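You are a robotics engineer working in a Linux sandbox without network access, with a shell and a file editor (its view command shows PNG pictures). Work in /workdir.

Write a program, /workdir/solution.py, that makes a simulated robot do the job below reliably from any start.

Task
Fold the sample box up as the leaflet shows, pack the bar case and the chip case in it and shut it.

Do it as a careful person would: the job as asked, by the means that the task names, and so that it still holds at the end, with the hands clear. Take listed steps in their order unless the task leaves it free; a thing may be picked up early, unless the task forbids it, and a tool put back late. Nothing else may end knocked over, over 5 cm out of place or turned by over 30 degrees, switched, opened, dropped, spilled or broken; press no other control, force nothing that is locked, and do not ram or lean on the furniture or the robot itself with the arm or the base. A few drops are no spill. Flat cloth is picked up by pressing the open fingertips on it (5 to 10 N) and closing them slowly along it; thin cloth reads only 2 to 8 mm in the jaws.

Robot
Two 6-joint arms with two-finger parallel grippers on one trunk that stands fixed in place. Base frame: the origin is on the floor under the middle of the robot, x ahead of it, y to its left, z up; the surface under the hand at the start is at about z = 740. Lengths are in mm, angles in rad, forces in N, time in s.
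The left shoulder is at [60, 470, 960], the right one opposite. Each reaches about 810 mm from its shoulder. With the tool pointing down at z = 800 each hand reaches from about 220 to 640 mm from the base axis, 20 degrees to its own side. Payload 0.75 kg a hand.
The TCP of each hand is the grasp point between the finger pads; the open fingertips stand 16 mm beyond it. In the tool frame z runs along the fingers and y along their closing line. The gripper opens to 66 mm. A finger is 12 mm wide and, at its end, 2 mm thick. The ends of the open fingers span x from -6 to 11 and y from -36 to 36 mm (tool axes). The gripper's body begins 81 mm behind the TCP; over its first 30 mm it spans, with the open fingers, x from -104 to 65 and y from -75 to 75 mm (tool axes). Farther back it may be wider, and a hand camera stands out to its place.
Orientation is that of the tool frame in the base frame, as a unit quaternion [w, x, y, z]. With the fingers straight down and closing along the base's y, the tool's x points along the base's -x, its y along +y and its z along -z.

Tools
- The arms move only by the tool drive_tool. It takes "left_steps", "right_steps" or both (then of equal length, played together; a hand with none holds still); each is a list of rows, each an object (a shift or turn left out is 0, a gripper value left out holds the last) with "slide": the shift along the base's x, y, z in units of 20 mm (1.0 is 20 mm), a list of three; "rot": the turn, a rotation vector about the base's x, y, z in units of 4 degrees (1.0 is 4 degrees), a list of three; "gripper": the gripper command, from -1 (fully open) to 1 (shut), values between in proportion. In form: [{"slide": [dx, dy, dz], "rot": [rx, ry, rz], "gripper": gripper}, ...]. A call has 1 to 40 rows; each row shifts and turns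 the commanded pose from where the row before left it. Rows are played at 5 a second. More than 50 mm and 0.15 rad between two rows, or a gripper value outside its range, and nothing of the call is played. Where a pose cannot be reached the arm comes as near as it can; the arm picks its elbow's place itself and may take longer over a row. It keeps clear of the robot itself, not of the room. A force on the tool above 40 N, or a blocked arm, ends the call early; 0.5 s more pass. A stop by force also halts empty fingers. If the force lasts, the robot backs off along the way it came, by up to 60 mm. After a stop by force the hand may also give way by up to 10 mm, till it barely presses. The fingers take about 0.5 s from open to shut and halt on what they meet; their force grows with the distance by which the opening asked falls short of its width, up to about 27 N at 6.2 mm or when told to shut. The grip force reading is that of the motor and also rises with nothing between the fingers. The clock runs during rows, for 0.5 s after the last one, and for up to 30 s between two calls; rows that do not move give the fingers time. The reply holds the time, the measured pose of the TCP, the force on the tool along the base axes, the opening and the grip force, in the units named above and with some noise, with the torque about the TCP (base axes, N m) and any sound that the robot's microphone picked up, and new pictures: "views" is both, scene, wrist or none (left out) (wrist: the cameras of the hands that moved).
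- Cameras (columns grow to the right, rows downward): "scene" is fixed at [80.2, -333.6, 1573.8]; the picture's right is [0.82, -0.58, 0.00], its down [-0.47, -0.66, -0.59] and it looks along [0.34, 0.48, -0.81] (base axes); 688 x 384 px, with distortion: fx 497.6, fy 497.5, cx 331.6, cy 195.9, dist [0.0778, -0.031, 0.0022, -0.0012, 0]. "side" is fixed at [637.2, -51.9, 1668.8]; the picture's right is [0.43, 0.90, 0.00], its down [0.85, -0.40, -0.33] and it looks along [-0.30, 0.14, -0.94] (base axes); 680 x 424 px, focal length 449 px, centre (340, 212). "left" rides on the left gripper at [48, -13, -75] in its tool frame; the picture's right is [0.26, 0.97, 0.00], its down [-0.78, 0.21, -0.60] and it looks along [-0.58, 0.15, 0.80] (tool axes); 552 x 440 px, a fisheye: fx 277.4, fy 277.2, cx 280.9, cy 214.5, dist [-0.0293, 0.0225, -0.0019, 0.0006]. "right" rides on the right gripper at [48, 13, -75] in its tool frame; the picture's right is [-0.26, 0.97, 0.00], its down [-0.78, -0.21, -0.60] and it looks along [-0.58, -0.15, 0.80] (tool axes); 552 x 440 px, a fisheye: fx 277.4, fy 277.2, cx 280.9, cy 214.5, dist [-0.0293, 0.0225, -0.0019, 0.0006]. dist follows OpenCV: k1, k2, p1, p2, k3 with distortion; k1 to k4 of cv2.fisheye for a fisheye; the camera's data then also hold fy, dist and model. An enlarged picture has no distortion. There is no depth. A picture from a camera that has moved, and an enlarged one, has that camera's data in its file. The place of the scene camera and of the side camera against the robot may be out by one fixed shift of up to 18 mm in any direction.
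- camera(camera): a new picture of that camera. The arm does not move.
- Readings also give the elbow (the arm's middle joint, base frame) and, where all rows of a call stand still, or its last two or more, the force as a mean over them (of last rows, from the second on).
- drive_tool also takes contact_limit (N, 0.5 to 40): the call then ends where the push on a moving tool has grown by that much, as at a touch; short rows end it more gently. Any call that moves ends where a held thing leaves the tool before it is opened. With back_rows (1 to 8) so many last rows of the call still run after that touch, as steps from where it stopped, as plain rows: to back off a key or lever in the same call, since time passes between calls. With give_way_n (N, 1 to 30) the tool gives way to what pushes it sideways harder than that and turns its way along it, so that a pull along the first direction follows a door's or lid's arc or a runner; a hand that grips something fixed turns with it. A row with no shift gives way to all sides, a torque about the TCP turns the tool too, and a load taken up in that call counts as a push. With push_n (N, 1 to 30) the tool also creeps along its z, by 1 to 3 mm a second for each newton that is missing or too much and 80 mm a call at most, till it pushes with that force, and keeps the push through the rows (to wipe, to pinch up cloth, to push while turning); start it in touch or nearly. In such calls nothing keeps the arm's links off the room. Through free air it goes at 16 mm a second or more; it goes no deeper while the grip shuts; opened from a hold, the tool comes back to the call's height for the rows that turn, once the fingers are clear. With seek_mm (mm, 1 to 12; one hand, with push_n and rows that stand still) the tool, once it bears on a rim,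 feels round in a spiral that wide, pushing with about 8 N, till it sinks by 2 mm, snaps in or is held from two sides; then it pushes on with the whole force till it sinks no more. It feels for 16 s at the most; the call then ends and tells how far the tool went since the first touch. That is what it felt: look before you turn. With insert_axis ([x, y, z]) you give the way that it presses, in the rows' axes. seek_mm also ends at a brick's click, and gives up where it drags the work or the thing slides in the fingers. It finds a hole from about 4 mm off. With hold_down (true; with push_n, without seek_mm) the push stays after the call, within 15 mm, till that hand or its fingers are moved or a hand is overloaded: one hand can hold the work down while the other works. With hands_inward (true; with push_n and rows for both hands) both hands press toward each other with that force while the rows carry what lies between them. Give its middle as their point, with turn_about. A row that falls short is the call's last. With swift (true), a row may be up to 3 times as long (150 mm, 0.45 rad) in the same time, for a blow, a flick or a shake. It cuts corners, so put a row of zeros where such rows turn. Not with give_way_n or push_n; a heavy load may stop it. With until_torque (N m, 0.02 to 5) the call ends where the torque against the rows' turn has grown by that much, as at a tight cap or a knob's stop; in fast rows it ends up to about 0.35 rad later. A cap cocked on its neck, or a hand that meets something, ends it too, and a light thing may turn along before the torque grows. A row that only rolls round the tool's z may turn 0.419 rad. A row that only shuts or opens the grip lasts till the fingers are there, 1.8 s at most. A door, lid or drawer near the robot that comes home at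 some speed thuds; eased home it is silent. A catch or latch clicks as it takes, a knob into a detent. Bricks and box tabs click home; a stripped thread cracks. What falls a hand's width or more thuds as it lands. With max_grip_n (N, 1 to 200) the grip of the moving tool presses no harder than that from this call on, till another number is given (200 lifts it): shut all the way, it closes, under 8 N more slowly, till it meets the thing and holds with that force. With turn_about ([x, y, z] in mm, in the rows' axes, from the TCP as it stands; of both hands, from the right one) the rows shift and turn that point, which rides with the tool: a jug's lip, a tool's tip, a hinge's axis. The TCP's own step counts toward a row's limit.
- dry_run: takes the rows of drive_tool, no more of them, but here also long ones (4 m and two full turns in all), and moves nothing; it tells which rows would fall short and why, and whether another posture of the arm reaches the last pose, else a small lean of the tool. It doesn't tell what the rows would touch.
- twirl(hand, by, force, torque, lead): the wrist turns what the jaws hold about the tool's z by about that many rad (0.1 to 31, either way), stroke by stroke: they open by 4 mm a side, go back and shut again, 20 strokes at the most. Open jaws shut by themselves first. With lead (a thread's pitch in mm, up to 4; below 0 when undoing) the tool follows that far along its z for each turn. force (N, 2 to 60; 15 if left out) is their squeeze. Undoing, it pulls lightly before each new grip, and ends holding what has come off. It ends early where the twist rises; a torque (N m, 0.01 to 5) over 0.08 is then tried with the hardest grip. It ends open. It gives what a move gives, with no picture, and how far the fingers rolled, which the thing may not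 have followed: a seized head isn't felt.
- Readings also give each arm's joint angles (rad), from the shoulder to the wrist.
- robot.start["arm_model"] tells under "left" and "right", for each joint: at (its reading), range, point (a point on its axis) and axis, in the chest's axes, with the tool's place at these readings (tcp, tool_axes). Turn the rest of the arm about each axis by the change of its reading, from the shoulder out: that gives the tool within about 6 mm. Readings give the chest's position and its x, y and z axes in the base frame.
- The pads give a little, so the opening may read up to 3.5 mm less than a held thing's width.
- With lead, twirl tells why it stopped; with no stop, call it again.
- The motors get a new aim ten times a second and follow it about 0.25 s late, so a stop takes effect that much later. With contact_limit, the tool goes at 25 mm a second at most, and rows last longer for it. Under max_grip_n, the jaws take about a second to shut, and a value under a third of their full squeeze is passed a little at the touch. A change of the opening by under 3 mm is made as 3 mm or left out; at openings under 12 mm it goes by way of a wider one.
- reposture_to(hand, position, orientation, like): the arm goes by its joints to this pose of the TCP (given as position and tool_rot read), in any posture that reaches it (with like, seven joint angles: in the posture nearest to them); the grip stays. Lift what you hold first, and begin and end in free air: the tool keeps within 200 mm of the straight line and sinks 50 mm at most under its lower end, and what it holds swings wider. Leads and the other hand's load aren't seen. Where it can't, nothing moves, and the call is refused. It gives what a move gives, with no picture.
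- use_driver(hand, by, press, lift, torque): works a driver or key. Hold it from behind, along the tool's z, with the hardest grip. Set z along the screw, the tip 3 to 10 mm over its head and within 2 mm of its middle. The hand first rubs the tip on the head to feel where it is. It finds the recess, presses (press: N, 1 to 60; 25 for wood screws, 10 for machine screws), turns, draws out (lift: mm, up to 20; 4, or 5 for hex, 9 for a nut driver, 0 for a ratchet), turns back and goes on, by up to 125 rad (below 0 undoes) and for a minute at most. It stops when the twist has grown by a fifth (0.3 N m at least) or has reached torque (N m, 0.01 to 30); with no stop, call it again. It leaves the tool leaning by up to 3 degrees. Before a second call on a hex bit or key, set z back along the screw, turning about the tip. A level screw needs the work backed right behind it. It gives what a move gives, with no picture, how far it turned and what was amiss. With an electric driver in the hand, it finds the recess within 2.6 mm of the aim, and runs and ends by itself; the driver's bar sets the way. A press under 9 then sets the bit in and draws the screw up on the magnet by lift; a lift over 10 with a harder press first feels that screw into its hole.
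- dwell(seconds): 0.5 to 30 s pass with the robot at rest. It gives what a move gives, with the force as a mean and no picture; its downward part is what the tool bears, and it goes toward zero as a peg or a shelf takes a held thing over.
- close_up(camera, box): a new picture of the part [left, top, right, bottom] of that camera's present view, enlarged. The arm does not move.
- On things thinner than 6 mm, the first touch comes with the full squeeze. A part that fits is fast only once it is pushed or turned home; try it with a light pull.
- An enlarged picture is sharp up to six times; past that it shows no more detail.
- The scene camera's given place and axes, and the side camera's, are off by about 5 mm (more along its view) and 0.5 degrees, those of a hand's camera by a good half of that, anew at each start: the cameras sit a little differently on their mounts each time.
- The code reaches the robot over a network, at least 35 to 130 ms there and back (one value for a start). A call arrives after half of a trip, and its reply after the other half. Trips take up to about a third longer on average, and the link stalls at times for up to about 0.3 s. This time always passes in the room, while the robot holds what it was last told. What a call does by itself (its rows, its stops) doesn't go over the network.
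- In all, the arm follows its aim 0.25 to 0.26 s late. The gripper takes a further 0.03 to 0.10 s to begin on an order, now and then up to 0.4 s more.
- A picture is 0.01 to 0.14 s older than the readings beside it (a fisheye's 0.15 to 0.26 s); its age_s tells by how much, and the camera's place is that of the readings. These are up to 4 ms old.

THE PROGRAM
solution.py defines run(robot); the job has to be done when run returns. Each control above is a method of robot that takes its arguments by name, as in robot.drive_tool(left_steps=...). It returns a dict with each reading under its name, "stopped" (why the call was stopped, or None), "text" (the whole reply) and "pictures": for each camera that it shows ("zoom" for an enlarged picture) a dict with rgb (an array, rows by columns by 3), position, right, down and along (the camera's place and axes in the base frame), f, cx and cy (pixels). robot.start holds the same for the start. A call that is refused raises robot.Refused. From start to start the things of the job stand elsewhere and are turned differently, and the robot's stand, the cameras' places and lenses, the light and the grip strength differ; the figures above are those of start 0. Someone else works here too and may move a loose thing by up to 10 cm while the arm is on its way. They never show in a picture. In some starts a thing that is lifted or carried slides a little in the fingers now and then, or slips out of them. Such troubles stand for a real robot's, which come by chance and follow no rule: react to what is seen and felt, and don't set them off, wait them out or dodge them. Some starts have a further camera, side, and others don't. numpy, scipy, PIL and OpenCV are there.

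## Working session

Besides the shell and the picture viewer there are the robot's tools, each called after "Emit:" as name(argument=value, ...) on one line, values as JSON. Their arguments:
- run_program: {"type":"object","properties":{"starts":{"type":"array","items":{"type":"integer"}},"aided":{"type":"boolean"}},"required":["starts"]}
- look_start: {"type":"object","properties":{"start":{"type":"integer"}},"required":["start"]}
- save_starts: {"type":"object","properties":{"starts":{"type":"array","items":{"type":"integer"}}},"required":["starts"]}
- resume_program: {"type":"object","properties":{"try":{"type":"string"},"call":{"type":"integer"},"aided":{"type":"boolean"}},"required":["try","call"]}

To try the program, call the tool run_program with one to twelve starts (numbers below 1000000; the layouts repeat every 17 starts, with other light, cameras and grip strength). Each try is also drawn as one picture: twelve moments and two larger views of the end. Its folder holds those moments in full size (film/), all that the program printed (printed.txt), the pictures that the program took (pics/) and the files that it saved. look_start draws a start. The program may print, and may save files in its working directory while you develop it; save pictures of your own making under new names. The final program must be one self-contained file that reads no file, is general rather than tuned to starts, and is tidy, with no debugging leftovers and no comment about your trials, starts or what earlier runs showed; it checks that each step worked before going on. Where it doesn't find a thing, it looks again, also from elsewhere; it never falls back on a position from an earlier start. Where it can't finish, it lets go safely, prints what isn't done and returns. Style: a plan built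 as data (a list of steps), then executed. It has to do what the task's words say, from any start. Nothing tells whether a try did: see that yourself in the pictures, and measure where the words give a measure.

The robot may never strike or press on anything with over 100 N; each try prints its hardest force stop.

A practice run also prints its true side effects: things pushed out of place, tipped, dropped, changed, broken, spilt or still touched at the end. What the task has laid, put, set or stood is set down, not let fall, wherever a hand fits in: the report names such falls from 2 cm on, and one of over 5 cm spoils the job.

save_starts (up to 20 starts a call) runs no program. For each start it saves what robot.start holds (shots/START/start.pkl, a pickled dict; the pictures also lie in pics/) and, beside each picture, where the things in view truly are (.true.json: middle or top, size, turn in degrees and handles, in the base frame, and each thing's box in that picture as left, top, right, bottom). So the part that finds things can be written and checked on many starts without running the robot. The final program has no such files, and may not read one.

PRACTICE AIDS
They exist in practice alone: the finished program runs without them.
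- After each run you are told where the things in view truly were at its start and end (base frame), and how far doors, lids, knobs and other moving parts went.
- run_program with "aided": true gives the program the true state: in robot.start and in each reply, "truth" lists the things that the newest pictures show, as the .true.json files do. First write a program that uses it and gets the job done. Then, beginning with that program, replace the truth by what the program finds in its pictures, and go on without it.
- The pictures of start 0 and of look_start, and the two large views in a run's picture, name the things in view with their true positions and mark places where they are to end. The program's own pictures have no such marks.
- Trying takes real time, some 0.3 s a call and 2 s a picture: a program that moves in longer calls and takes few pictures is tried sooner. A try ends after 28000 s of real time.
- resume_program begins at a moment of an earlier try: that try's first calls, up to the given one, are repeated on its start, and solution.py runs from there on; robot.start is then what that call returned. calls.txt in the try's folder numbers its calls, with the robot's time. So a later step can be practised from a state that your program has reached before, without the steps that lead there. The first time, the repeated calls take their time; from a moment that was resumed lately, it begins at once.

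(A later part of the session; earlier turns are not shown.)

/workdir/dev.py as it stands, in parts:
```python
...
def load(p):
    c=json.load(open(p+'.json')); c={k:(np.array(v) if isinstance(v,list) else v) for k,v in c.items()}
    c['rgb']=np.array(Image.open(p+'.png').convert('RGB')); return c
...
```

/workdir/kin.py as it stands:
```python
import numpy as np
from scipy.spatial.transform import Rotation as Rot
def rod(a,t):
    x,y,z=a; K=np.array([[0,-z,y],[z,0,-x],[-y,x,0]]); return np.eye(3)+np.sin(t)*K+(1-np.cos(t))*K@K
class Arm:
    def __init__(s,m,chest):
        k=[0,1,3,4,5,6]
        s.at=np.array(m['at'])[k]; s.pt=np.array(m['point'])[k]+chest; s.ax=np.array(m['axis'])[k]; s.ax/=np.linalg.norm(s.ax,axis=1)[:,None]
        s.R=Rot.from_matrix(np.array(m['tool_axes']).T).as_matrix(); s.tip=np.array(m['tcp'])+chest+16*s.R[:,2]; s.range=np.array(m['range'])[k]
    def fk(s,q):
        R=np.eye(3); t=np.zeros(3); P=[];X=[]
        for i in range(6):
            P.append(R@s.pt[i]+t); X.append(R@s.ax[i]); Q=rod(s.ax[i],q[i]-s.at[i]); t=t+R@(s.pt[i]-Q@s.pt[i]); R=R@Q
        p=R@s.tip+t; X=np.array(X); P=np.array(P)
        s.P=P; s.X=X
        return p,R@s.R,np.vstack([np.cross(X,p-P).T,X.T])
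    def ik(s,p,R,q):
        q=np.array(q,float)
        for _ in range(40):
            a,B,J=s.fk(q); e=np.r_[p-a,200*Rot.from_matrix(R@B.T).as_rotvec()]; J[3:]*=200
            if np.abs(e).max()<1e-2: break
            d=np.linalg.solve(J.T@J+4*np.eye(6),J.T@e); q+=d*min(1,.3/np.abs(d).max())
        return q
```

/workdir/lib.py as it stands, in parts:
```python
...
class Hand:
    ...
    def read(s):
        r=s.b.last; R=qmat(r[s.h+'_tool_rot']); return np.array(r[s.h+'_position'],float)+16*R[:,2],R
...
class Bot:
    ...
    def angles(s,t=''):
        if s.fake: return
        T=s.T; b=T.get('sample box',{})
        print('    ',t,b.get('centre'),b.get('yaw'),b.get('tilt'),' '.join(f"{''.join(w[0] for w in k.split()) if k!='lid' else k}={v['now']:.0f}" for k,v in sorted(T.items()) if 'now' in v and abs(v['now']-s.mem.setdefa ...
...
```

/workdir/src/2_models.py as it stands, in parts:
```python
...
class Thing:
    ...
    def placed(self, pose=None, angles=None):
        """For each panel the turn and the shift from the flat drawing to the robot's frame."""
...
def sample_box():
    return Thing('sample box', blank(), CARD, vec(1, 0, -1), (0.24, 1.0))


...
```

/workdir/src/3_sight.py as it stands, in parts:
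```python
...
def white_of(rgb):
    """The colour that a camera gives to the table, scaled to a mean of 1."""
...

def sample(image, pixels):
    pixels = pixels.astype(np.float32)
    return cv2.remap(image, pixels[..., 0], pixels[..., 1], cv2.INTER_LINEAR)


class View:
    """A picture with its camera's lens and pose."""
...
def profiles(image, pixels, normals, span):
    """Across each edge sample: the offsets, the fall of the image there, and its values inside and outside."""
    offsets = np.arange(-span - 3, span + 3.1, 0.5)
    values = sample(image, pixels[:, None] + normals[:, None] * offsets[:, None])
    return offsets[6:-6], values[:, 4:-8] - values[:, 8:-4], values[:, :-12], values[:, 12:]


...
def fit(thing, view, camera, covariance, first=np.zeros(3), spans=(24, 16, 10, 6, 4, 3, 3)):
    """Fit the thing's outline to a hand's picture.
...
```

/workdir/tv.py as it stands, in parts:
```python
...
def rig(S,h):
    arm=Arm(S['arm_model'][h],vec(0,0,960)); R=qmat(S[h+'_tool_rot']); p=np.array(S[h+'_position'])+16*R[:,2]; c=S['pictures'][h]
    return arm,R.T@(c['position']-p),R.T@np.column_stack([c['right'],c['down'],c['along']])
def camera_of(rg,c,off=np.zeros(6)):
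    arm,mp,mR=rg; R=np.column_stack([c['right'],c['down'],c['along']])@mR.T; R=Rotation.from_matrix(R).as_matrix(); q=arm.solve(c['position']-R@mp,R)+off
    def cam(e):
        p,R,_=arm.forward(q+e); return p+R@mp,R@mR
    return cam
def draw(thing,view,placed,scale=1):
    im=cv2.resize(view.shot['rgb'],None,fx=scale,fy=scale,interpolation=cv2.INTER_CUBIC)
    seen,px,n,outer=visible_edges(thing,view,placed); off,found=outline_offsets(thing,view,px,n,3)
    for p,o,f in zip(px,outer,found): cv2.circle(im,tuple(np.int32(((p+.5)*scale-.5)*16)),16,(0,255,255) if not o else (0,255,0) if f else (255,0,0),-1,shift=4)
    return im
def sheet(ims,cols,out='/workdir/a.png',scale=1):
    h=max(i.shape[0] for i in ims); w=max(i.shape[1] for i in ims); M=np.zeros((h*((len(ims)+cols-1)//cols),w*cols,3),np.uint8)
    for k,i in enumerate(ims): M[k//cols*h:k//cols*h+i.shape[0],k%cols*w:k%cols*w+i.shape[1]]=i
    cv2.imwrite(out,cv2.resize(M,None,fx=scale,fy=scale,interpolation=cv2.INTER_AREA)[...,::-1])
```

```bash
cd /workdir; python3 - <<'E'
s=open('src/3_sight.py').read()
s=s.replace("""def sample(image, pixels):
    pixels = pixels.astype(np.float32)
    return cv2.remap(image, pixels[..., 0], pixels[..., 1], cv2.INTER_LINEAR)""","""def sample(image, pixels, border=cv2.BORDER_CONSTANT):
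    pixels = pixels.astype(np.float32)
    return cv2.remap(image, pixels[..., 0], pixels[..., 1], cv2.INTER_LINEAR, borderMode=border)""")
s=s.replace("normals[:, None] * offsets[:, None])","normals[:, None] * offsets[:, None], cv2.BORDER_REPLICATE)")
open('src/3_sight.py','w').write(s)
E
cat > data.py <<'E'
from tv import *
NAMES=dict(rs='far side',ls='near side',rbe='far back ear',rfe='far front ear',lbe='near back ear',lfe='near front ear',fw='front wall',wt='wall top',iw='inner wall',bw='back wall',lid='lid',lf='flap',rlw='far wing',llw='near wing')
S=pickle.load(open('shots/13/start.pkl','rb')); RG={h:rig(S,h) for h in HANDS}; WH={h:white_of(S['pictures'][h]['rgb']) for h in HANDS}
OFF=dict(left=vec(25.5,7.4,-11.1,-43,-17.6,-18.9)/1000,right=vec(-6.2,1.6,-2.5,-9.2,18.4,-47.3)/1000)
L=[('046/078_left',(372,8,-4),dict(rs=11),'rs'),('046/089_left',(368,9,-3),dict(rs=86,rbe=-5,rfe=-4),'rs rbe rfe'),('046/114_left',(372,8,-4),dict(ls=88,lbe=-13,lfe=-13),'ls lbe lfe'),
('046/129_left',(371,9,-4),dict(lbe=91,ls=89),'lbe'),('046/143_left',(372,9,-4),dict(rbe=91),'rbe'),('046/168_right',(373,8,-3),dict(rfe=92),'rfe'),('046/181_right',(373,7,-3),dict(lfe=91,ls=90),'lfe'),
('046/196_right',(374,8,-3),dict(iw=5),'iw'),('046/213_right',(374,11,-3),dict(fw=50,iw=8,rs=91),'fw iw'),('046/236_right',(376,15,-4),dict(fw=90,iw=102,wt=77,rs=90),'wt iw'),('046/248_right',(378,8,-3),dict(iw=97,wt=82),'wt iw'),
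('046/271_left',(377,1,-3),dict(lf=14),'lf'),('046/290_left',(377,1,-3),dict(bw=44,lid=7,lf=5),'bw lid lf'),('046/304_left',(376,1,-3),dict(bw=45,rlw=66,lf=3),'bw lid rlw'),('046/316_left',(376,1,-3),dict(bw=40,rlw=92,lf=4),'bw lid rlw'),
('046/341_left',(376,1,-3),dict(bw=42,llw=94),'bw lid llw'),('047/363_left',(376,-1,-4),dict(lf=54,wt=95,iw=85,lid=7),'bw lid lf'),('047/398_right',(374,-5,-4),{},'bw lid'),('051/410_right',(375,-10,-5),dict(bw=90,lid=32),'bw lid lf')]
def cases():
    A={}
    for f,pose,ang,free in L:
        A.update({NAMES[k]:v for k,v in ang.items()}); r,n=f.split('/'); h=n.split('_')[1]
        try: c=load(f'runs/{r}_start13/pics/{n}')
        except FileNotFoundError: print('missing',f); continue
        box=sample_box(); box.pose=vec(*pose)+vec(1.8,-2.1,-.3); box.angles.update(A)
        yield f,box,View(c,WH[h]),camera_of(RG[h],c,OFF[h]),[NAMES[k] for k in free.split()]
E
cat > t.py <<'E'
from data import *
ims=[]; rng=np.random.default_rng(0)
for f,box,v,cam,free in cases():
    t0=time.time(); true=dict(box.angles); p0=box.pose.copy(); box.pose+=rng.normal(0,1,3)*[4,4,1.5]
    for k in box.angles:
        if box.angles[k] and 'tab' not in k: box.doubts[k]=2.
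    for k in free: box.doubts[k]=8.; box.angles[k]+=rng.normal(0,4)
    r=fit(box,v,cam,np.diag([6**2]*2+[2**2]+[.003**2]*6))
    print(f,r.found,r.against,box.pose+r.change[:3]-p0,r.change[3:]*1000,*[f"{k}: {r.angles.get(k,0)-true[k]:.1f}({r.doubts.get(k,0):.1f})" for k in free],f'{time.time()-t0:.1f}s')
    ims.append(draw(box,v,box.placed(box.pose+r.change[:3],r.angles)))
sheet(ims[:9],3); sheet(ims[9:],3,'b.png')
E
python3 t.py
```

```text
046/078_left 110 10 [-3.6 -2.3 -0.4] [-0.8 -1.4 -0.6 -1.8  0.2 -0.4] far side: -1.5(0.8) 0.1s
046/089_left 119 0 [-3.7 -0.5  0.2] [-0.5  0.8 -0.1 -0.7 -1.2 -0.2] far side: -1.1(0.6) far back ear: 1.0(0.9) far front ear: -0.4(0.4) 0.1s
046/114_left 153 0 [-2.9 -1.2 -0.5] [ 0.2 -2.  -0.9 -2.   0.5 -0.8] near side: 0.1(0.5) near back ear: 0.4(2.4) near front ear: 0.8(0.3) 0.1s
046/129_left 218 0 [ 1.8 -4.   0.3] [ 0.2 -1.8 -0.3 -2.3  1.2 -0.1] near back ear: 4.2(8.0) 0.1s
046/143_left 160 0 [ 1.5 -3.3  0.1] [-0.3 -0.6  0.6 -2.2  1.5 -0.3] far back ear: 3.1(1.4) 0.1s
046/168_right 120 1 [-1.8 -3.5 -0.5] [-0.4  6.1  2.6 -0.7 -1.1  0.2] far front ear: 2.0(1.4) 0.1s
046/181_right 128 0 [-2.  -2.4 -0.7] [ 0.1  7.   3.1 -0.1 -1.4  0.1] near front ear: -0.8(8.0) 0.1s
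046/196_right 33 7 [ 0.9 -2.4 -0.4] [ 0.6  0.6  0.1  0.2 -0.2 -0.1] inner wall: 0.1(1.0) 0.1s
046/213_right 106 0 [-1.4 -0.7 -0. ] [ 0.3  1.5  1.  -1.  -0.1 -0.4] front wall: -0.3(0.9) inner wall: -0.3(1.4) 0.1s
046/236_right 77 6 [-1.4 -3.9 -0.1] [ 0.   5.1  2.8 -0.6  0.9 -0.1] wall top: 1.1(8.0) inner wall: -1.3(8.0) 0.1s
046/248_right 86 0 [-1.9 -1.5 -0.4] [ 0.2  3.   1.  -0.9 -0.3 -0.4] wall top: 5.3(8.0) inner wall: 1.4(8.0) 0.1s
046/271_left 65 0 [ 2.  -4.  -0.4] [ 0.3 -0.8  0.2 -0.7  0.3 -0.2] flap: -2.8(1.0) 0.1s
046/290_left 159 0 [ 0.7 -4.4 -0.6] [-0.8  0.8  0.7 -1.3 -0.2 -0. ] back wall: -0.6(0.6) lid: 1.1(0.9) flap: -0.0(0.6) 0.2s
046/304_left 142 2 [-3.4 -4.1 -0.8] [-0.7  0.4  0.4 -1.5 -0.2 -0.7] back wall: -3.6(0.9) lid: 5.0(0.9) far wing: -1.0(0.6) 0.1s
046/316_left 66 0 [ 2.5 -0.8  0.1] [-0.2  0.5  0.2 -0.6  0.  -0.2] back wall: 1.4(2.8) lid: -0.4(3.1) far wing: -0.6(0.6) 0.1s
046/341_left 169 14 [-2.3 -4.9 -1.3] [-0.9  1.5  1.6 -1.4 -0.5  0. ] back wall: -2.2(0.8) lid: 2.4(0.8) near wing: 0.2(8.0) 0.2s
047/363_left 133 0 [ 2.6 -5.   0. ] [-1.  -0.2 -0.1 -1.5 -0.1  0.3] back wall: -0.4(1.1) lid: -0.2(1.8) flap: 0.9(1.0) 0.1s
047/398_right 85 0 [-0.1 -1.3 -0.3] [ 0.3  2.8  1.5  0.   0.2 -0.4] back wall: -3.2(1.7) lid: 0.8(3.1) 0.1s
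missing 051/410_right
```

View /workdir/a.png

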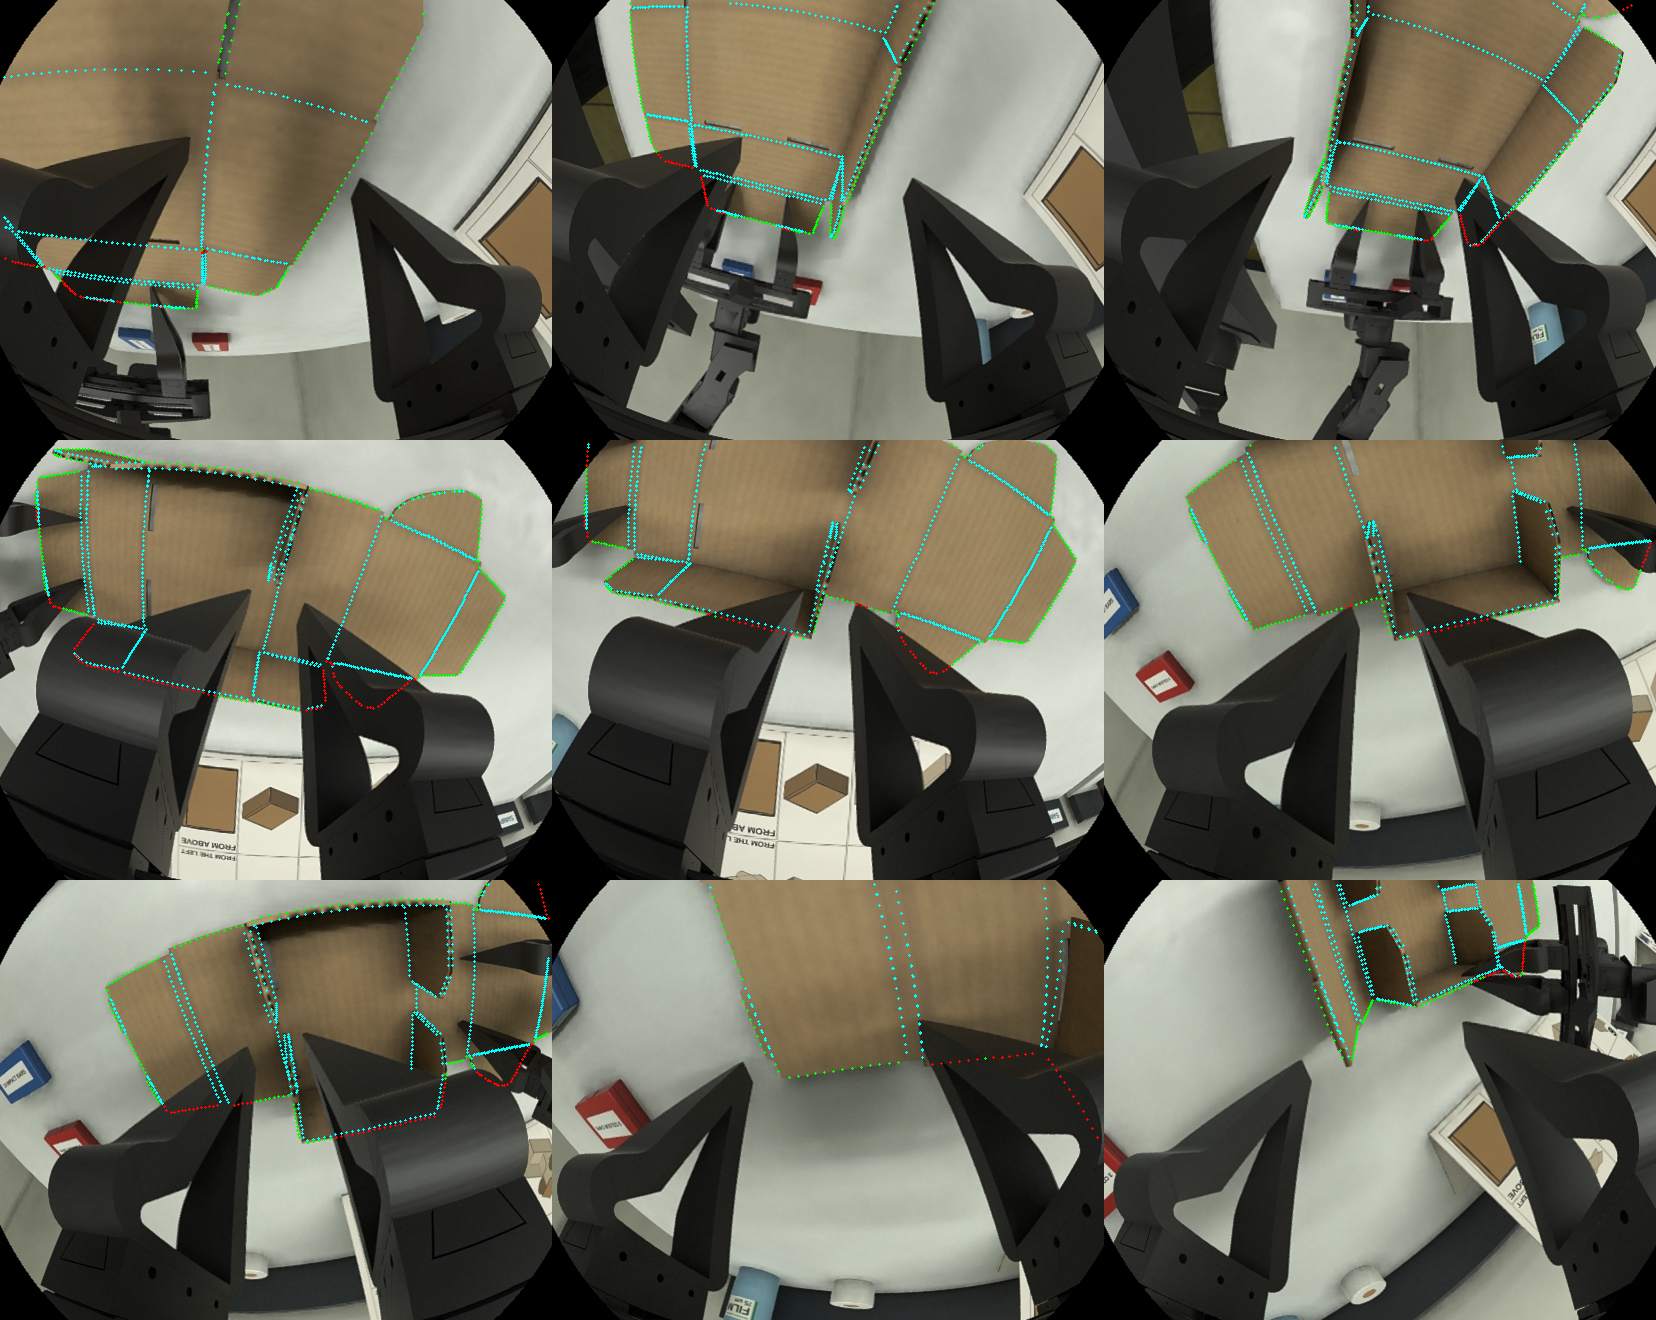

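```bash
cd /workdir && ls && wc -l src/*.py lib.py job.py vis.py kin.py solution.py tv.py
```

```text
__pycache__
a.png
b.png
c.png
cal.py
cal2.py
data.py
dev.py
job.py
job_053.py
kin.py
lib.py
lib_053.py
mont.py
pics
runs
shots
solution.py
src
start0
stiff.py
t.py
tv.py
vis.py
  135 src/1_geometry.py
  107 src/2_models.py
  182 src/3_sight.py
  186 lib.py
  189 job.py
  125 vis.py
   23 kin.py
   21 solution.py
   23 tv.py
  991 total
```

```bash
cd /workdir && cat src/1_geometry.py src/2_models.py src/3_sight.py
```

```text
"""Fold the sample box as its leaflet shows, pack both cases in it and shut it.

Lengths are in mm and forces in N; angles are in degrees, but for the arms' joints.
The box frame has u across the box (away from the robot), v from the front wall to the lid
and z up from the table. The "back" hand is the one on the lid's side, the other is the "front" hand.
"""
import re
from collections import namedtuple

import cv2
import numpy as np
from scipy.linalg import block_diag
from scipy.spatial.transform import Rotation

TABLE = 740.0
HANDS = ('left', 'right')


class Trouble(Exception):
    """A step did not go as it should."""


# ---------------------------------------------------------------- geometry

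def vec(*parts):
    return np.array(parts, float)


def sin(angle):
    return np.sin(np.radians(angle))


def cos(angle):
    return np.cos(np.radians(angle))


def norm(v):
    return np.linalg.norm(v, axis=-1)


def unit(v):
    return v / np.maximum(norm(v), 1e-9)[..., None]


def rotation(rotvec):
    return Rotation.from_rotvec(rotvec).as_matrix()


def rotvec(matrix):
    return Rotation.from_matrix(matrix).as_rotvec()


def about(axis, angle):
    """The turn by an angle about a unit axis."""
    x, y, z = axis
    cross = np.array([[0, -z, y], [z, 0, -x], [-y, x, 0]], float)
    return np.eye(3) + sin(angle) * cross + (1 - cos(angle)) * cross @ cross


def rot_x(angle):
    return about((1, 0, 0), angle)


def rot_y(angle):
    return about((0, 1, 0), angle)


def rot_z(angle):
    return about((0, 0, 1), angle)


def tool_axes(along, closing):
    """Tool axes with the fingers along one direction and closing along another."""
    z = unit(along)
    y = unit(closing - z * (closing @ z))
    return np.column_stack([np.cross(y, z), y, z])


DOWN = tool_axes(vec(0, 0, -1), vec(0, 1, 0))


class Arm:
    """Kinematics from the six moving joints to the middle between the fingertips."""
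    JOINTS = [0, 1, 3, 4, 5, 6]

    def __init__(self, model, chest):
        self.zero = np.array(model['at'])[self.JOINTS]
        self.limits = np.array(model['range'])[self.JOINTS]
        self.points = np.array(model['point'])[self.JOINTS] + chest
        self.axes = unit(np.array(model['axis'])[self.JOINTS])
        self.tool = Rotation.from_matrix(np.array(model['tool_axes']).T).as_matrix()
        self.tips = np.array(model['tcp']) + chest + 16 * self.tool[:, 2]

    def forward(self, joints):
        """The tips' place, the tool's axes and the Jacobian (shift above, turn below)."""
        turn, shift, points, axes = np.eye(3), np.zeros(3), [], []
        for point, axis, angle in zip(self.points, self.axes, np.degrees(joints - self.zero)):
            points.append(turn @ point + shift)
            axes.append(turn @ axis)
            turn = turn @ about(axis, angle)
            shift = points[-1] - turn @ point
        tips, axes = turn @ self.tips + shift, np.array(axes)
        return tips, turn @ self.tool, np.vstack([np.cross(axes, tips - points).T, axes.T])

    def inverse(self, tips, axes, joints):
        """The joints near the given ones that reach a pose."""
        joints = np.array(joints, float)
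        for _ in range(40):
            place, turn, jacobian = self.forward(joints)
            error = np.r_[tips - place, 200 * rotvec(axes @ turn.T)]
            if np.abs(error).max() < 0.01:
                break
            jacobian[3:] *= 200
            step = np.linalg.solve(jacobian.T @ jacobian + 4 * np.eye(6), jacobian.T @ error)
            joints += step * min(1, 0.3 / np.abs(step).max())
        return joints

    def solve(self, tips, axes):
        """The joints that reach a pose in the working posture, elbow up."""
        joints = vec(0.8, 0.6, 1.5, 0, 1, 0)
        _, turn, jacobian = self.forward(joints)
        roll = np.arctan2(axes[:, 0] @ turn[:, 1], axes[:, 0] @ turn[:, 0])
        joints[5] = roll * np.sign(jacobian[3:, 5] @ turn[:, 2])
        joints = self.inverse(tips, axes, joints)
        joints[5] = (joints[5] + np.pi) % (2 * np.pi) - np.pi
        return joints

    def ease(self, tips, axes):
        """Above zero where a pose is clear of full stretch, a straight wrist and the joints' stops."""
        joints = self.solve(tips, axes)
        stretch = norm(tips - 216 * axes[:, 2] - self.points[1])
        room = min((joints - self.limits[:, 0]).min(), (self.limits[:, 1] - joints).min())
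        return min((590 - stretch) / 100, joints[4] - 0.3, 2 * room)


# ---------------------------------------------------------------- the things

Panel = namedtuple('Panel', 'parent hinge outward outline')
CARD = 3.0


def blank():
    """The flat blank's panels; those at +u are 'far', those at -u 'near'."""
    def both(*half):
        return [*half, *[(-u, v) for u, v in half[::-1]]]

    panels = {
        'base': Panel(None, None, None, both((71.5, -56.5), (71.5, 56.5))),
        'front wall': Panel('base', (0, -56.5), (0, -1), both((72, -114.3), (72, -56.5))),
        'wall top': Panel('front wall', (0, -114.3), (0, -1), both((68.5, -121.2), (68.5, -114.3))),
        'inner wall': Panel('wall top', (0, -121.2), (0, -1), both((66, -177.5), (68.5, -121.2))),
        'back wall': Panel('base', (0, 56.5), (0, 1), both((71.5, 56.5), (71.5, 114.6))),
        'lid': Panel('back wall', (0, 114.6), (0, 1), both((67.5, 114.6), (67.5, 217.4))),
        'flap': Panel('lid', (0, 217.4), (0, 1), both((62, 217.4), (50.5, 267.5)))}
    side = [(71.5, -53.3), (129.5, -53.3), (129.5, 53.3), (71.5, 53.3)]
    ear = [(74.5, 53.3), (128, 53.3), (128, 93), (118, 113), (74.5, 113)]
    wing = [(66.7, 121), (76, 123), (87, 130), (98, 144), (108, 160), (117, 176), (117, 191), (66.7, 211)]
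    tab = [(21, -177.5), (23, -180.3), (55, -180.3), (57, -177.5)]
    for name, s in (('far', 1), ('near', -1)):
        panels[f'{name} side'] = Panel('base', (s * 71.5, 0), (s, 0), side * vec(s, 1))
        panels[f'{name} wing'] = Panel('lid', (s * 66.7, 0), (s, 0), wing * vec(s, 1))
        panels[f'{name} tab'] = Panel('inner wall', (0, -177.5), (0, -1), tab * vec(s, 1))
        for end, e in (('back', 1), ('front', -1)):
            panels[f'{name} {end} ear'] = Panel(f'{name} side', (0, e * 53.3), (0, e), ear * vec(s, e))
    return panels


class Thing:
    """Convex slabs on hinges that lie on the table, and what is known of their pose.

    tint weighs a colour so that the thing comes out above a grey ground; hue bounds that share of
    its brightness. mirror is -1 where the thing's v runs to the robot's right.
    """

    def __init__(self, name, panels, thickness, tint, hue):
        self.name, self.panels, self.thickness, self.tint, self.hue = name, panels, thickness, tint, hue
        self.pose, self.mirror = np.zeros(3), 1
        self.angles = dict.fromkeys(panels, 0.0)
        self.doubts = dict.fromkeys(panels, 0.0)
        self.planes = np.tile(vec(0, 0, 1, 1e6), (len(panels), 10, 1))
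        self.corners, samples = [], []
        for i, panel in enumerate(panels.values()):
            outline = np.c_[panel.outline, np.zeros(len(panel.outline))]
            faces = [vec(0, 0, s * thickness / 2) for s in (1, -1)]
            self.corners.append(np.vstack([outline + face for face in faces]))
            planes = [np.r_[unit(face), thickness / 2] for face in faces]
            for a, b in zip(outline, np.roll(outline, -1, 0)):
                normal = np.cross(unit(b - a), (0, 0, 1))
                normal *= np.sign(normal @ (a - outline.mean(0)))
                planes.append(np.r_[normal, normal @ a])
                edges = [(a + face, b + face) for face in faces] + [(a + faces[0], a + faces[1])]
                for start, end in edges:
                    count = int((norm(end - start) - 3) / 4)
                    for along in (np.arange(count) + 1) / (count + 1):
                        samples.append(np.r_[i, start + along * (end - start), unit(end - start)])
            self.planes[i, :len(planes)] = planes
        samples = np.array(samples)
        self.owner, self.points, self.tangents = samples[:, 0].astype(int), samples[:, 1:4], samples[:, 4:]

    def frame(self, pose=None):
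        """The origin and the axes of the thing's own frame."""
        x, y, yaw = self.pose if pose is None else pose
        return vec(x, y, TABLE), rot_z(yaw) * vec(1, self.mirror, 1)

    def placed(self, pose=None, angles=None):
        """For each panel the turn and the shift from the flat drawing to the robot's frame."""
        angles = {**self.angles, **(angles or {})}
        origin, axes = self.frame(pose)
        found = {}
        for name, panel in self.panels.items():
            if panel.parent is None:
                found[name] = axes, origin + vec(0, 0, self.thickness / 2)
                continue
            turn, shift = found[panel.parent]
            fold, hinge = about((panel.outward[1], -panel.outward[0], 0), angles[name]), vec(*panel.hinge, 0)
            found[name] = turn @ fold, shift + turn @ (hinge - fold @ hinge)
        return np.array([f[0] for f in found.values()]), np.array([f[1] for f in found.values()])

    def edges(self, placed):
        """Points along all edges, and the edges' directions there."""
        turns, shifts = placed[0][self.owner], placed[1][self.owner]
        return np.einsum('nij,nj->ni', turns, self.points) + shifts, np.einsum('nij,nj->ni', turns, self.tangents)

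    def depth(self, placed, eye, rays):
        """How far along each ray the thing is hit; infinite where it is missed."""
        normals = np.einsum('nij,nmj->nmi', placed[0], self.planes[..., :3])
        gaps = self.planes[..., 3] - np.einsum('nmi,ni->nm', normals, eye - placed[1])
        rates = (normals.reshape(-1, 3) @ rays.T).reshape(*gaps.shape, -1) + 1e-12
        hits = gaps[..., None] / rates
        enter, leave = np.where(rates < 0, hits, 0).max(1), np.where(rates > 0, hits, np.inf).min(1)
        return np.where(enter < leave, enter, np.inf).min(0)


def sample_box():
    return Thing('sample box', blank(), CARD, vec(1, 0, -1), (0.24, 1.0))


def case(name, length, width, tint):
    outline = [(-1, -1), (1, -1), (1, 1), (-1, 1)] * vec(length, width) / 2
    return Thing(name, {name: Panel(None, None, None, outline)}, 16.0, tint, (0.6, 3.0))


# ---------------------------------------------------------------- seeing

def white_of(rgb):
    """The colour that a camera gives to the table, scaled to a mean of 1."""
    pixels = cv2.GaussianBlur(rgb.astype(np.float32), (0, 0), 1.5).reshape(-1, 3) + 2
    light = pixels.mean(1)
    pixels = pixels[(light > np.percentile(light, 70)) & (pixels.max(1) < 252)]
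    warmth = np.log(pixels[:, 0] / pixels[:, 2])
    white = np.median(pixels[np.abs(warmth - np.percentile(warmth, 30)) < 0.06], 0)
    return white / white.mean()


def sample(image, pixels, border=cv2.BORDER_CONSTANT):
    pixels = pixels.astype(np.float32)
    return cv2.remap(image, pixels[..., 0], pixels[..., 1], cv2.INTER_LINEAR, borderMode=border)


class View:
    """A picture with its camera's lens and pose."""

    def __init__(self, shot, white):
        self.shot = shot
        self.eye = np.array(shot['position'], float)
        self.axes = np.column_stack([shot['right'], shot['down'], shot['along']])
        self.colour = cv2.GaussianBlur(shot['rgb'].astype(np.float32), (0, 0), 0.7) / white.astype(np.float32)
        self.light = self.colour.mean(-1) + 4

    def project(self, points):
        shot = self.shot
        x, y, z = np.moveaxis((points - self.eye) @ self.axes, -1, 0)
        if shot.get('model') == 'fisheye':
            radius = np.maximum(np.hypot(x, y), 1e-9)
            angle = np.minimum(np.arctan2(radius, z), 1.6)
            scale = angle * np.polyval([*shot['dist'][::-1], 1], angle ** 2) / radius
            x, y = x * scale, y * scale
        else:
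            x, y = x / np.maximum(z, 1e-3), y / np.maximum(z, 1e-3)
            if shot.get('model'):
                k1, k2, p1, p2, k3 = shot['dist']
                square = np.minimum(x * x + y * y, 1.2)
                scale = np.polyval([k3, k2, k1, 1], square)
                x, y = (x * scale + 2 * p1 * x * y + p2 * (square + 2 * x * x),
                        y * scale + 2 * p2 * x * y + p1 * (square + 2 * y * y))
        pixels = np.stack([shot['cx'] + shot['f'] * x, shot['cy'] + shot.get('fy', shot['f']) * y], -1)
        return np.clip(pixels, -9999, 9999)

    def shows(self, pixels):
        return ((pixels > 3) & (pixels < vec(*self.light.shape[::-1]) - 4)).all(-1)

    def tinted(self, thing):
        return self.colour @ thing.tint.astype(np.float32)

    def evidence(self, thing):
        """1 where the thing's colour shows, -1 on bare ground, 0 on what is dark or of another colour."""
        smooth = cv2.GaussianBlur(self.colour, (0, 0), 1.0)
        light = smooth.mean(-1) + 4
        share = smooth @ thing.tint.astype(np.float32) / light
        lit = np.percentile(light, 92)
        own = (share > thing.hue[0]) & (share < thing.hue[1]) & (light > 0.1 * lit)
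        ground = (np.ptp(smooth, axis=-1) < 0.2 * light) & (light > 0.42 * lit)
        return own.astype(np.float32) - ground


def locate(thing, views, yaws, reach, cell=4.0):
    """Search the table within reach of the thing's last place; return the best match (up to 1) and its pose."""
    half = int((reach + 340) / cell)
    steps = np.arange(-half, half + 1) * cell
    ground = np.dstack([*np.meshgrid(thing.pose[0] + steps, thing.pose[1] + steps), np.full((len(steps),) * 2, TABLE)])
    plans = [sample(view.evidence(thing), view.project(ground)) for view in views]
    size = int(340 / cell)
    best = -np.inf, None
    for yaw in yaws:
        turns, shifts = thing.placed(vec(*thing.pose[:2], yaw))
        score, area = 0, 0
        for view, plan in zip(views, plans):
            shape = np.zeros((2 * size + 1,) * 2, np.uint8)
            for corners, turn, shift in zip(thing.corners, turns, shifts):
                rays = corners @ turn.T + shift - view.eye
                cast = view.eye[:2] + rays[:, :2] * (TABLE - view.eye[2]) / np.minimum(rays[:, 2:], -10)
                cv2.fillConvexPoly(shape, cv2.convexHull(np.int32(16 * ((cast - thing.pose[:2]) / cell + size))), 1, shift=4)
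            pattern = 2.0 * shape - cv2.dilate(shape, np.ones((7, 7), np.uint8))
            score = score + cv2.matchTemplate(plan, pattern.astype(np.float32), cv2.TM_CCORR)
            area += np.abs(pattern).sum()
        row, column = np.unravel_index(score.argmax(), score.shape)
        if score[row, column] / area > best[0]:
            best = score[row, column] / area, vec(*(thing.pose[:2] + (vec(column, row) - half + size) * cell), yaw)
    return best


def visible_edges(thing, view, placed):
    """The edge samples in sight: their numbers, pixels, outward normals, and which of them face bare ground."""
    points, tangents = thing.edges(placed)
    pixels = view.project(points)
    seen = np.flatnonzero(view.shows(pixels))
    rays = points[seen] - view.eye
    seen = seen[thing.depth(placed, view.eye, rays) > 1 - 0.7 / norm(rays)]
    rays = unit(points[seen] - view.eye)
    aside = unit(np.cross(rays, tangents[seen]))
    free = [[np.isinf(thing.depth(placed, view.eye, rays + s * gap * aside)) for gap in (0.001, 0.012)] for s in (1, -1)]
    free = np.all(free, 1)
    aside[free[1]] *= -1
    along = unit(view.project(points[seen] + 0.1 * tangents[seen]) - pixels[seen])
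    normals = along[:, ::-1] * vec(1, -1)
    normals *= np.sign(((view.project(points[seen] + 0.1 * aside) - pixels[seen]) * normals).sum(1))[:, None]
    return seen, pixels[seen], normals, free[0] != free[1]


def strongest(steps, allowed, offsets, span):
    """For each profile the offset of its highest allowed step, and whether there is one."""
    score = np.where(allowed, steps, 0) * (1 - 0.5 * (offsets / span) ** 2)
    rows, best = np.arange(len(score)), np.clip(score.argmax(1), 1, len(offsets) - 2)
    before, peak, after = (steps[rows, best + k] for k in (-1, 0, 1))
    fine = np.clip(0.5 * (before - after) / np.minimum(before - 2 * peak + after, -1e-6), -1, 1)
    return offsets[best] + 0.5 * fine, score.max(1) > 2


def profiles(image, pixels, normals, span):
    """Across each edge sample: the offsets, the fall of the image there, and its values inside and outside."""
    offsets = np.arange(-span - 3, span + 3.1, 0.5)
    values = sample(image, pixels[:, None] + normals[:, None] * offsets[:, None], cv2.BORDER_REPLICATE)
    return offsets[6:-6], values[:, 4:-8] - values[:, 8:-4], values[:, :-12], values[:, 12:]


def outline_offsets(thing, view, pixels, normals, span):
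    """How far outward of each pixel the thing's colour gives way to the ground, and where it does so at all."""
    offsets, steps, inside, outside = profiles(view.tinted(thing), pixels, normals, span)
    _, _, light_inside, light_outside = profiles(view.light, pixels, normals, span)
    allowed = (inside > thing.hue[0] * light_inside) & (outside / light_outside < 0.55 * inside / light_inside)
    return strongest(steps, allowed & (light_outside > 0.75 * light_inside), offsets, span)


def robust_step(jacobian, offsets, found, span, weight, pull):
    """The change of the unknowns that best explains the edge offsets, and its information matrix."""
    step = np.zeros(len(pull))
    for turn in range(6):
        misfit = (offsets - jacobian @ step) / max(0.8, span / (2 + turn))
        weights = found / (1 + misfit ** 2) ** 2 / max(1, span / 4) ** 2
        information = jacobian.T @ (jacobian * weights[:, None]) + weight
        step = np.linalg.solve(information, jacobian.T @ (weights * offsets) + pull)
    return step, information


Fit = namedtuple('Fit', 'change covariance angles doubts found against')


def fit(thing, view, camera, covariance, first=np.zeros(3), spans=(24, 16, 10, 6, 4, 3, 3)):
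    """Fit the thing's outline to a hand's picture.

    The unknowns are the change of its pose (3), of the arm's joint errors (6), of the camera's seat (3)
    and of its doubtful creases. camera gives the camera's pose for such joint errors.
    """
    creases = [name for name, doubt in thing.doubts.items() if doubt]
    weight = np.linalg.inv(block_diag(covariance, np.diag([0.004 ** 2] * 3 + [thing.doubts[c] ** 2 for c in creases])))
    nudges = np.diag([0.05] * 3 + [1e-4] * 9 + [0.05] * len(creases))

    def pose_all(unknowns):
        view.eye, axes = camera(unknowns[3:9])
        view.axes = axes @ rotation(unknowns[9:12])
        angles = {c: thing.angles[c] + change for c, change in zip(creases, unknowns[12:])}
        return thing.placed(thing.pose + unknowns[:3], angles), angles

    unknowns = np.r_[first, np.zeros(len(weight) - 3)]
    for span in spans:
        seen, pixels, normals, outer = visible_edges(thing, view, pose_all(unknowns)[0])
        if outer.sum() < 12:
            return Fit(np.zeros(9), covariance, {}, {}, 0, 0)
        seen, pixels, normals = seen[outer], pixels[outer], normals[outer]
        offsets, found = outline_offsets(thing, view, pixels, normals, span)
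        jacobian = np.empty((len(seen), len(unknowns)))
        for i, nudge in enumerate(nudges):
            points = thing.edges(pose_all(unknowns + nudge)[0])[0][seen]
            jacobian[:, i] = ((view.project(points) - pixels) * normals).sum(1) / nudge[i]
        step, information = robust_step(jacobian, offsets, found, span, weight, -weight @ unknowns)
        unknowns += step
    found &= np.abs(offsets - jacobian @ step) < 2
    inside, outside = sample(view.evidence(thing), pixels + normals * vec(-5, 5)[:, None, None])
    against = ~found & ((inside < -0.5) | (outside > 0.5))
    covariance = np.linalg.inv(information)
    doubts = dict(zip(creases, np.sqrt(np.diag(covariance)[12:])))
    return Fit(unknowns[:9], covariance[:9, :9], pose_all(unknowns)[1], doubts, found.sum(), against.sum())
```

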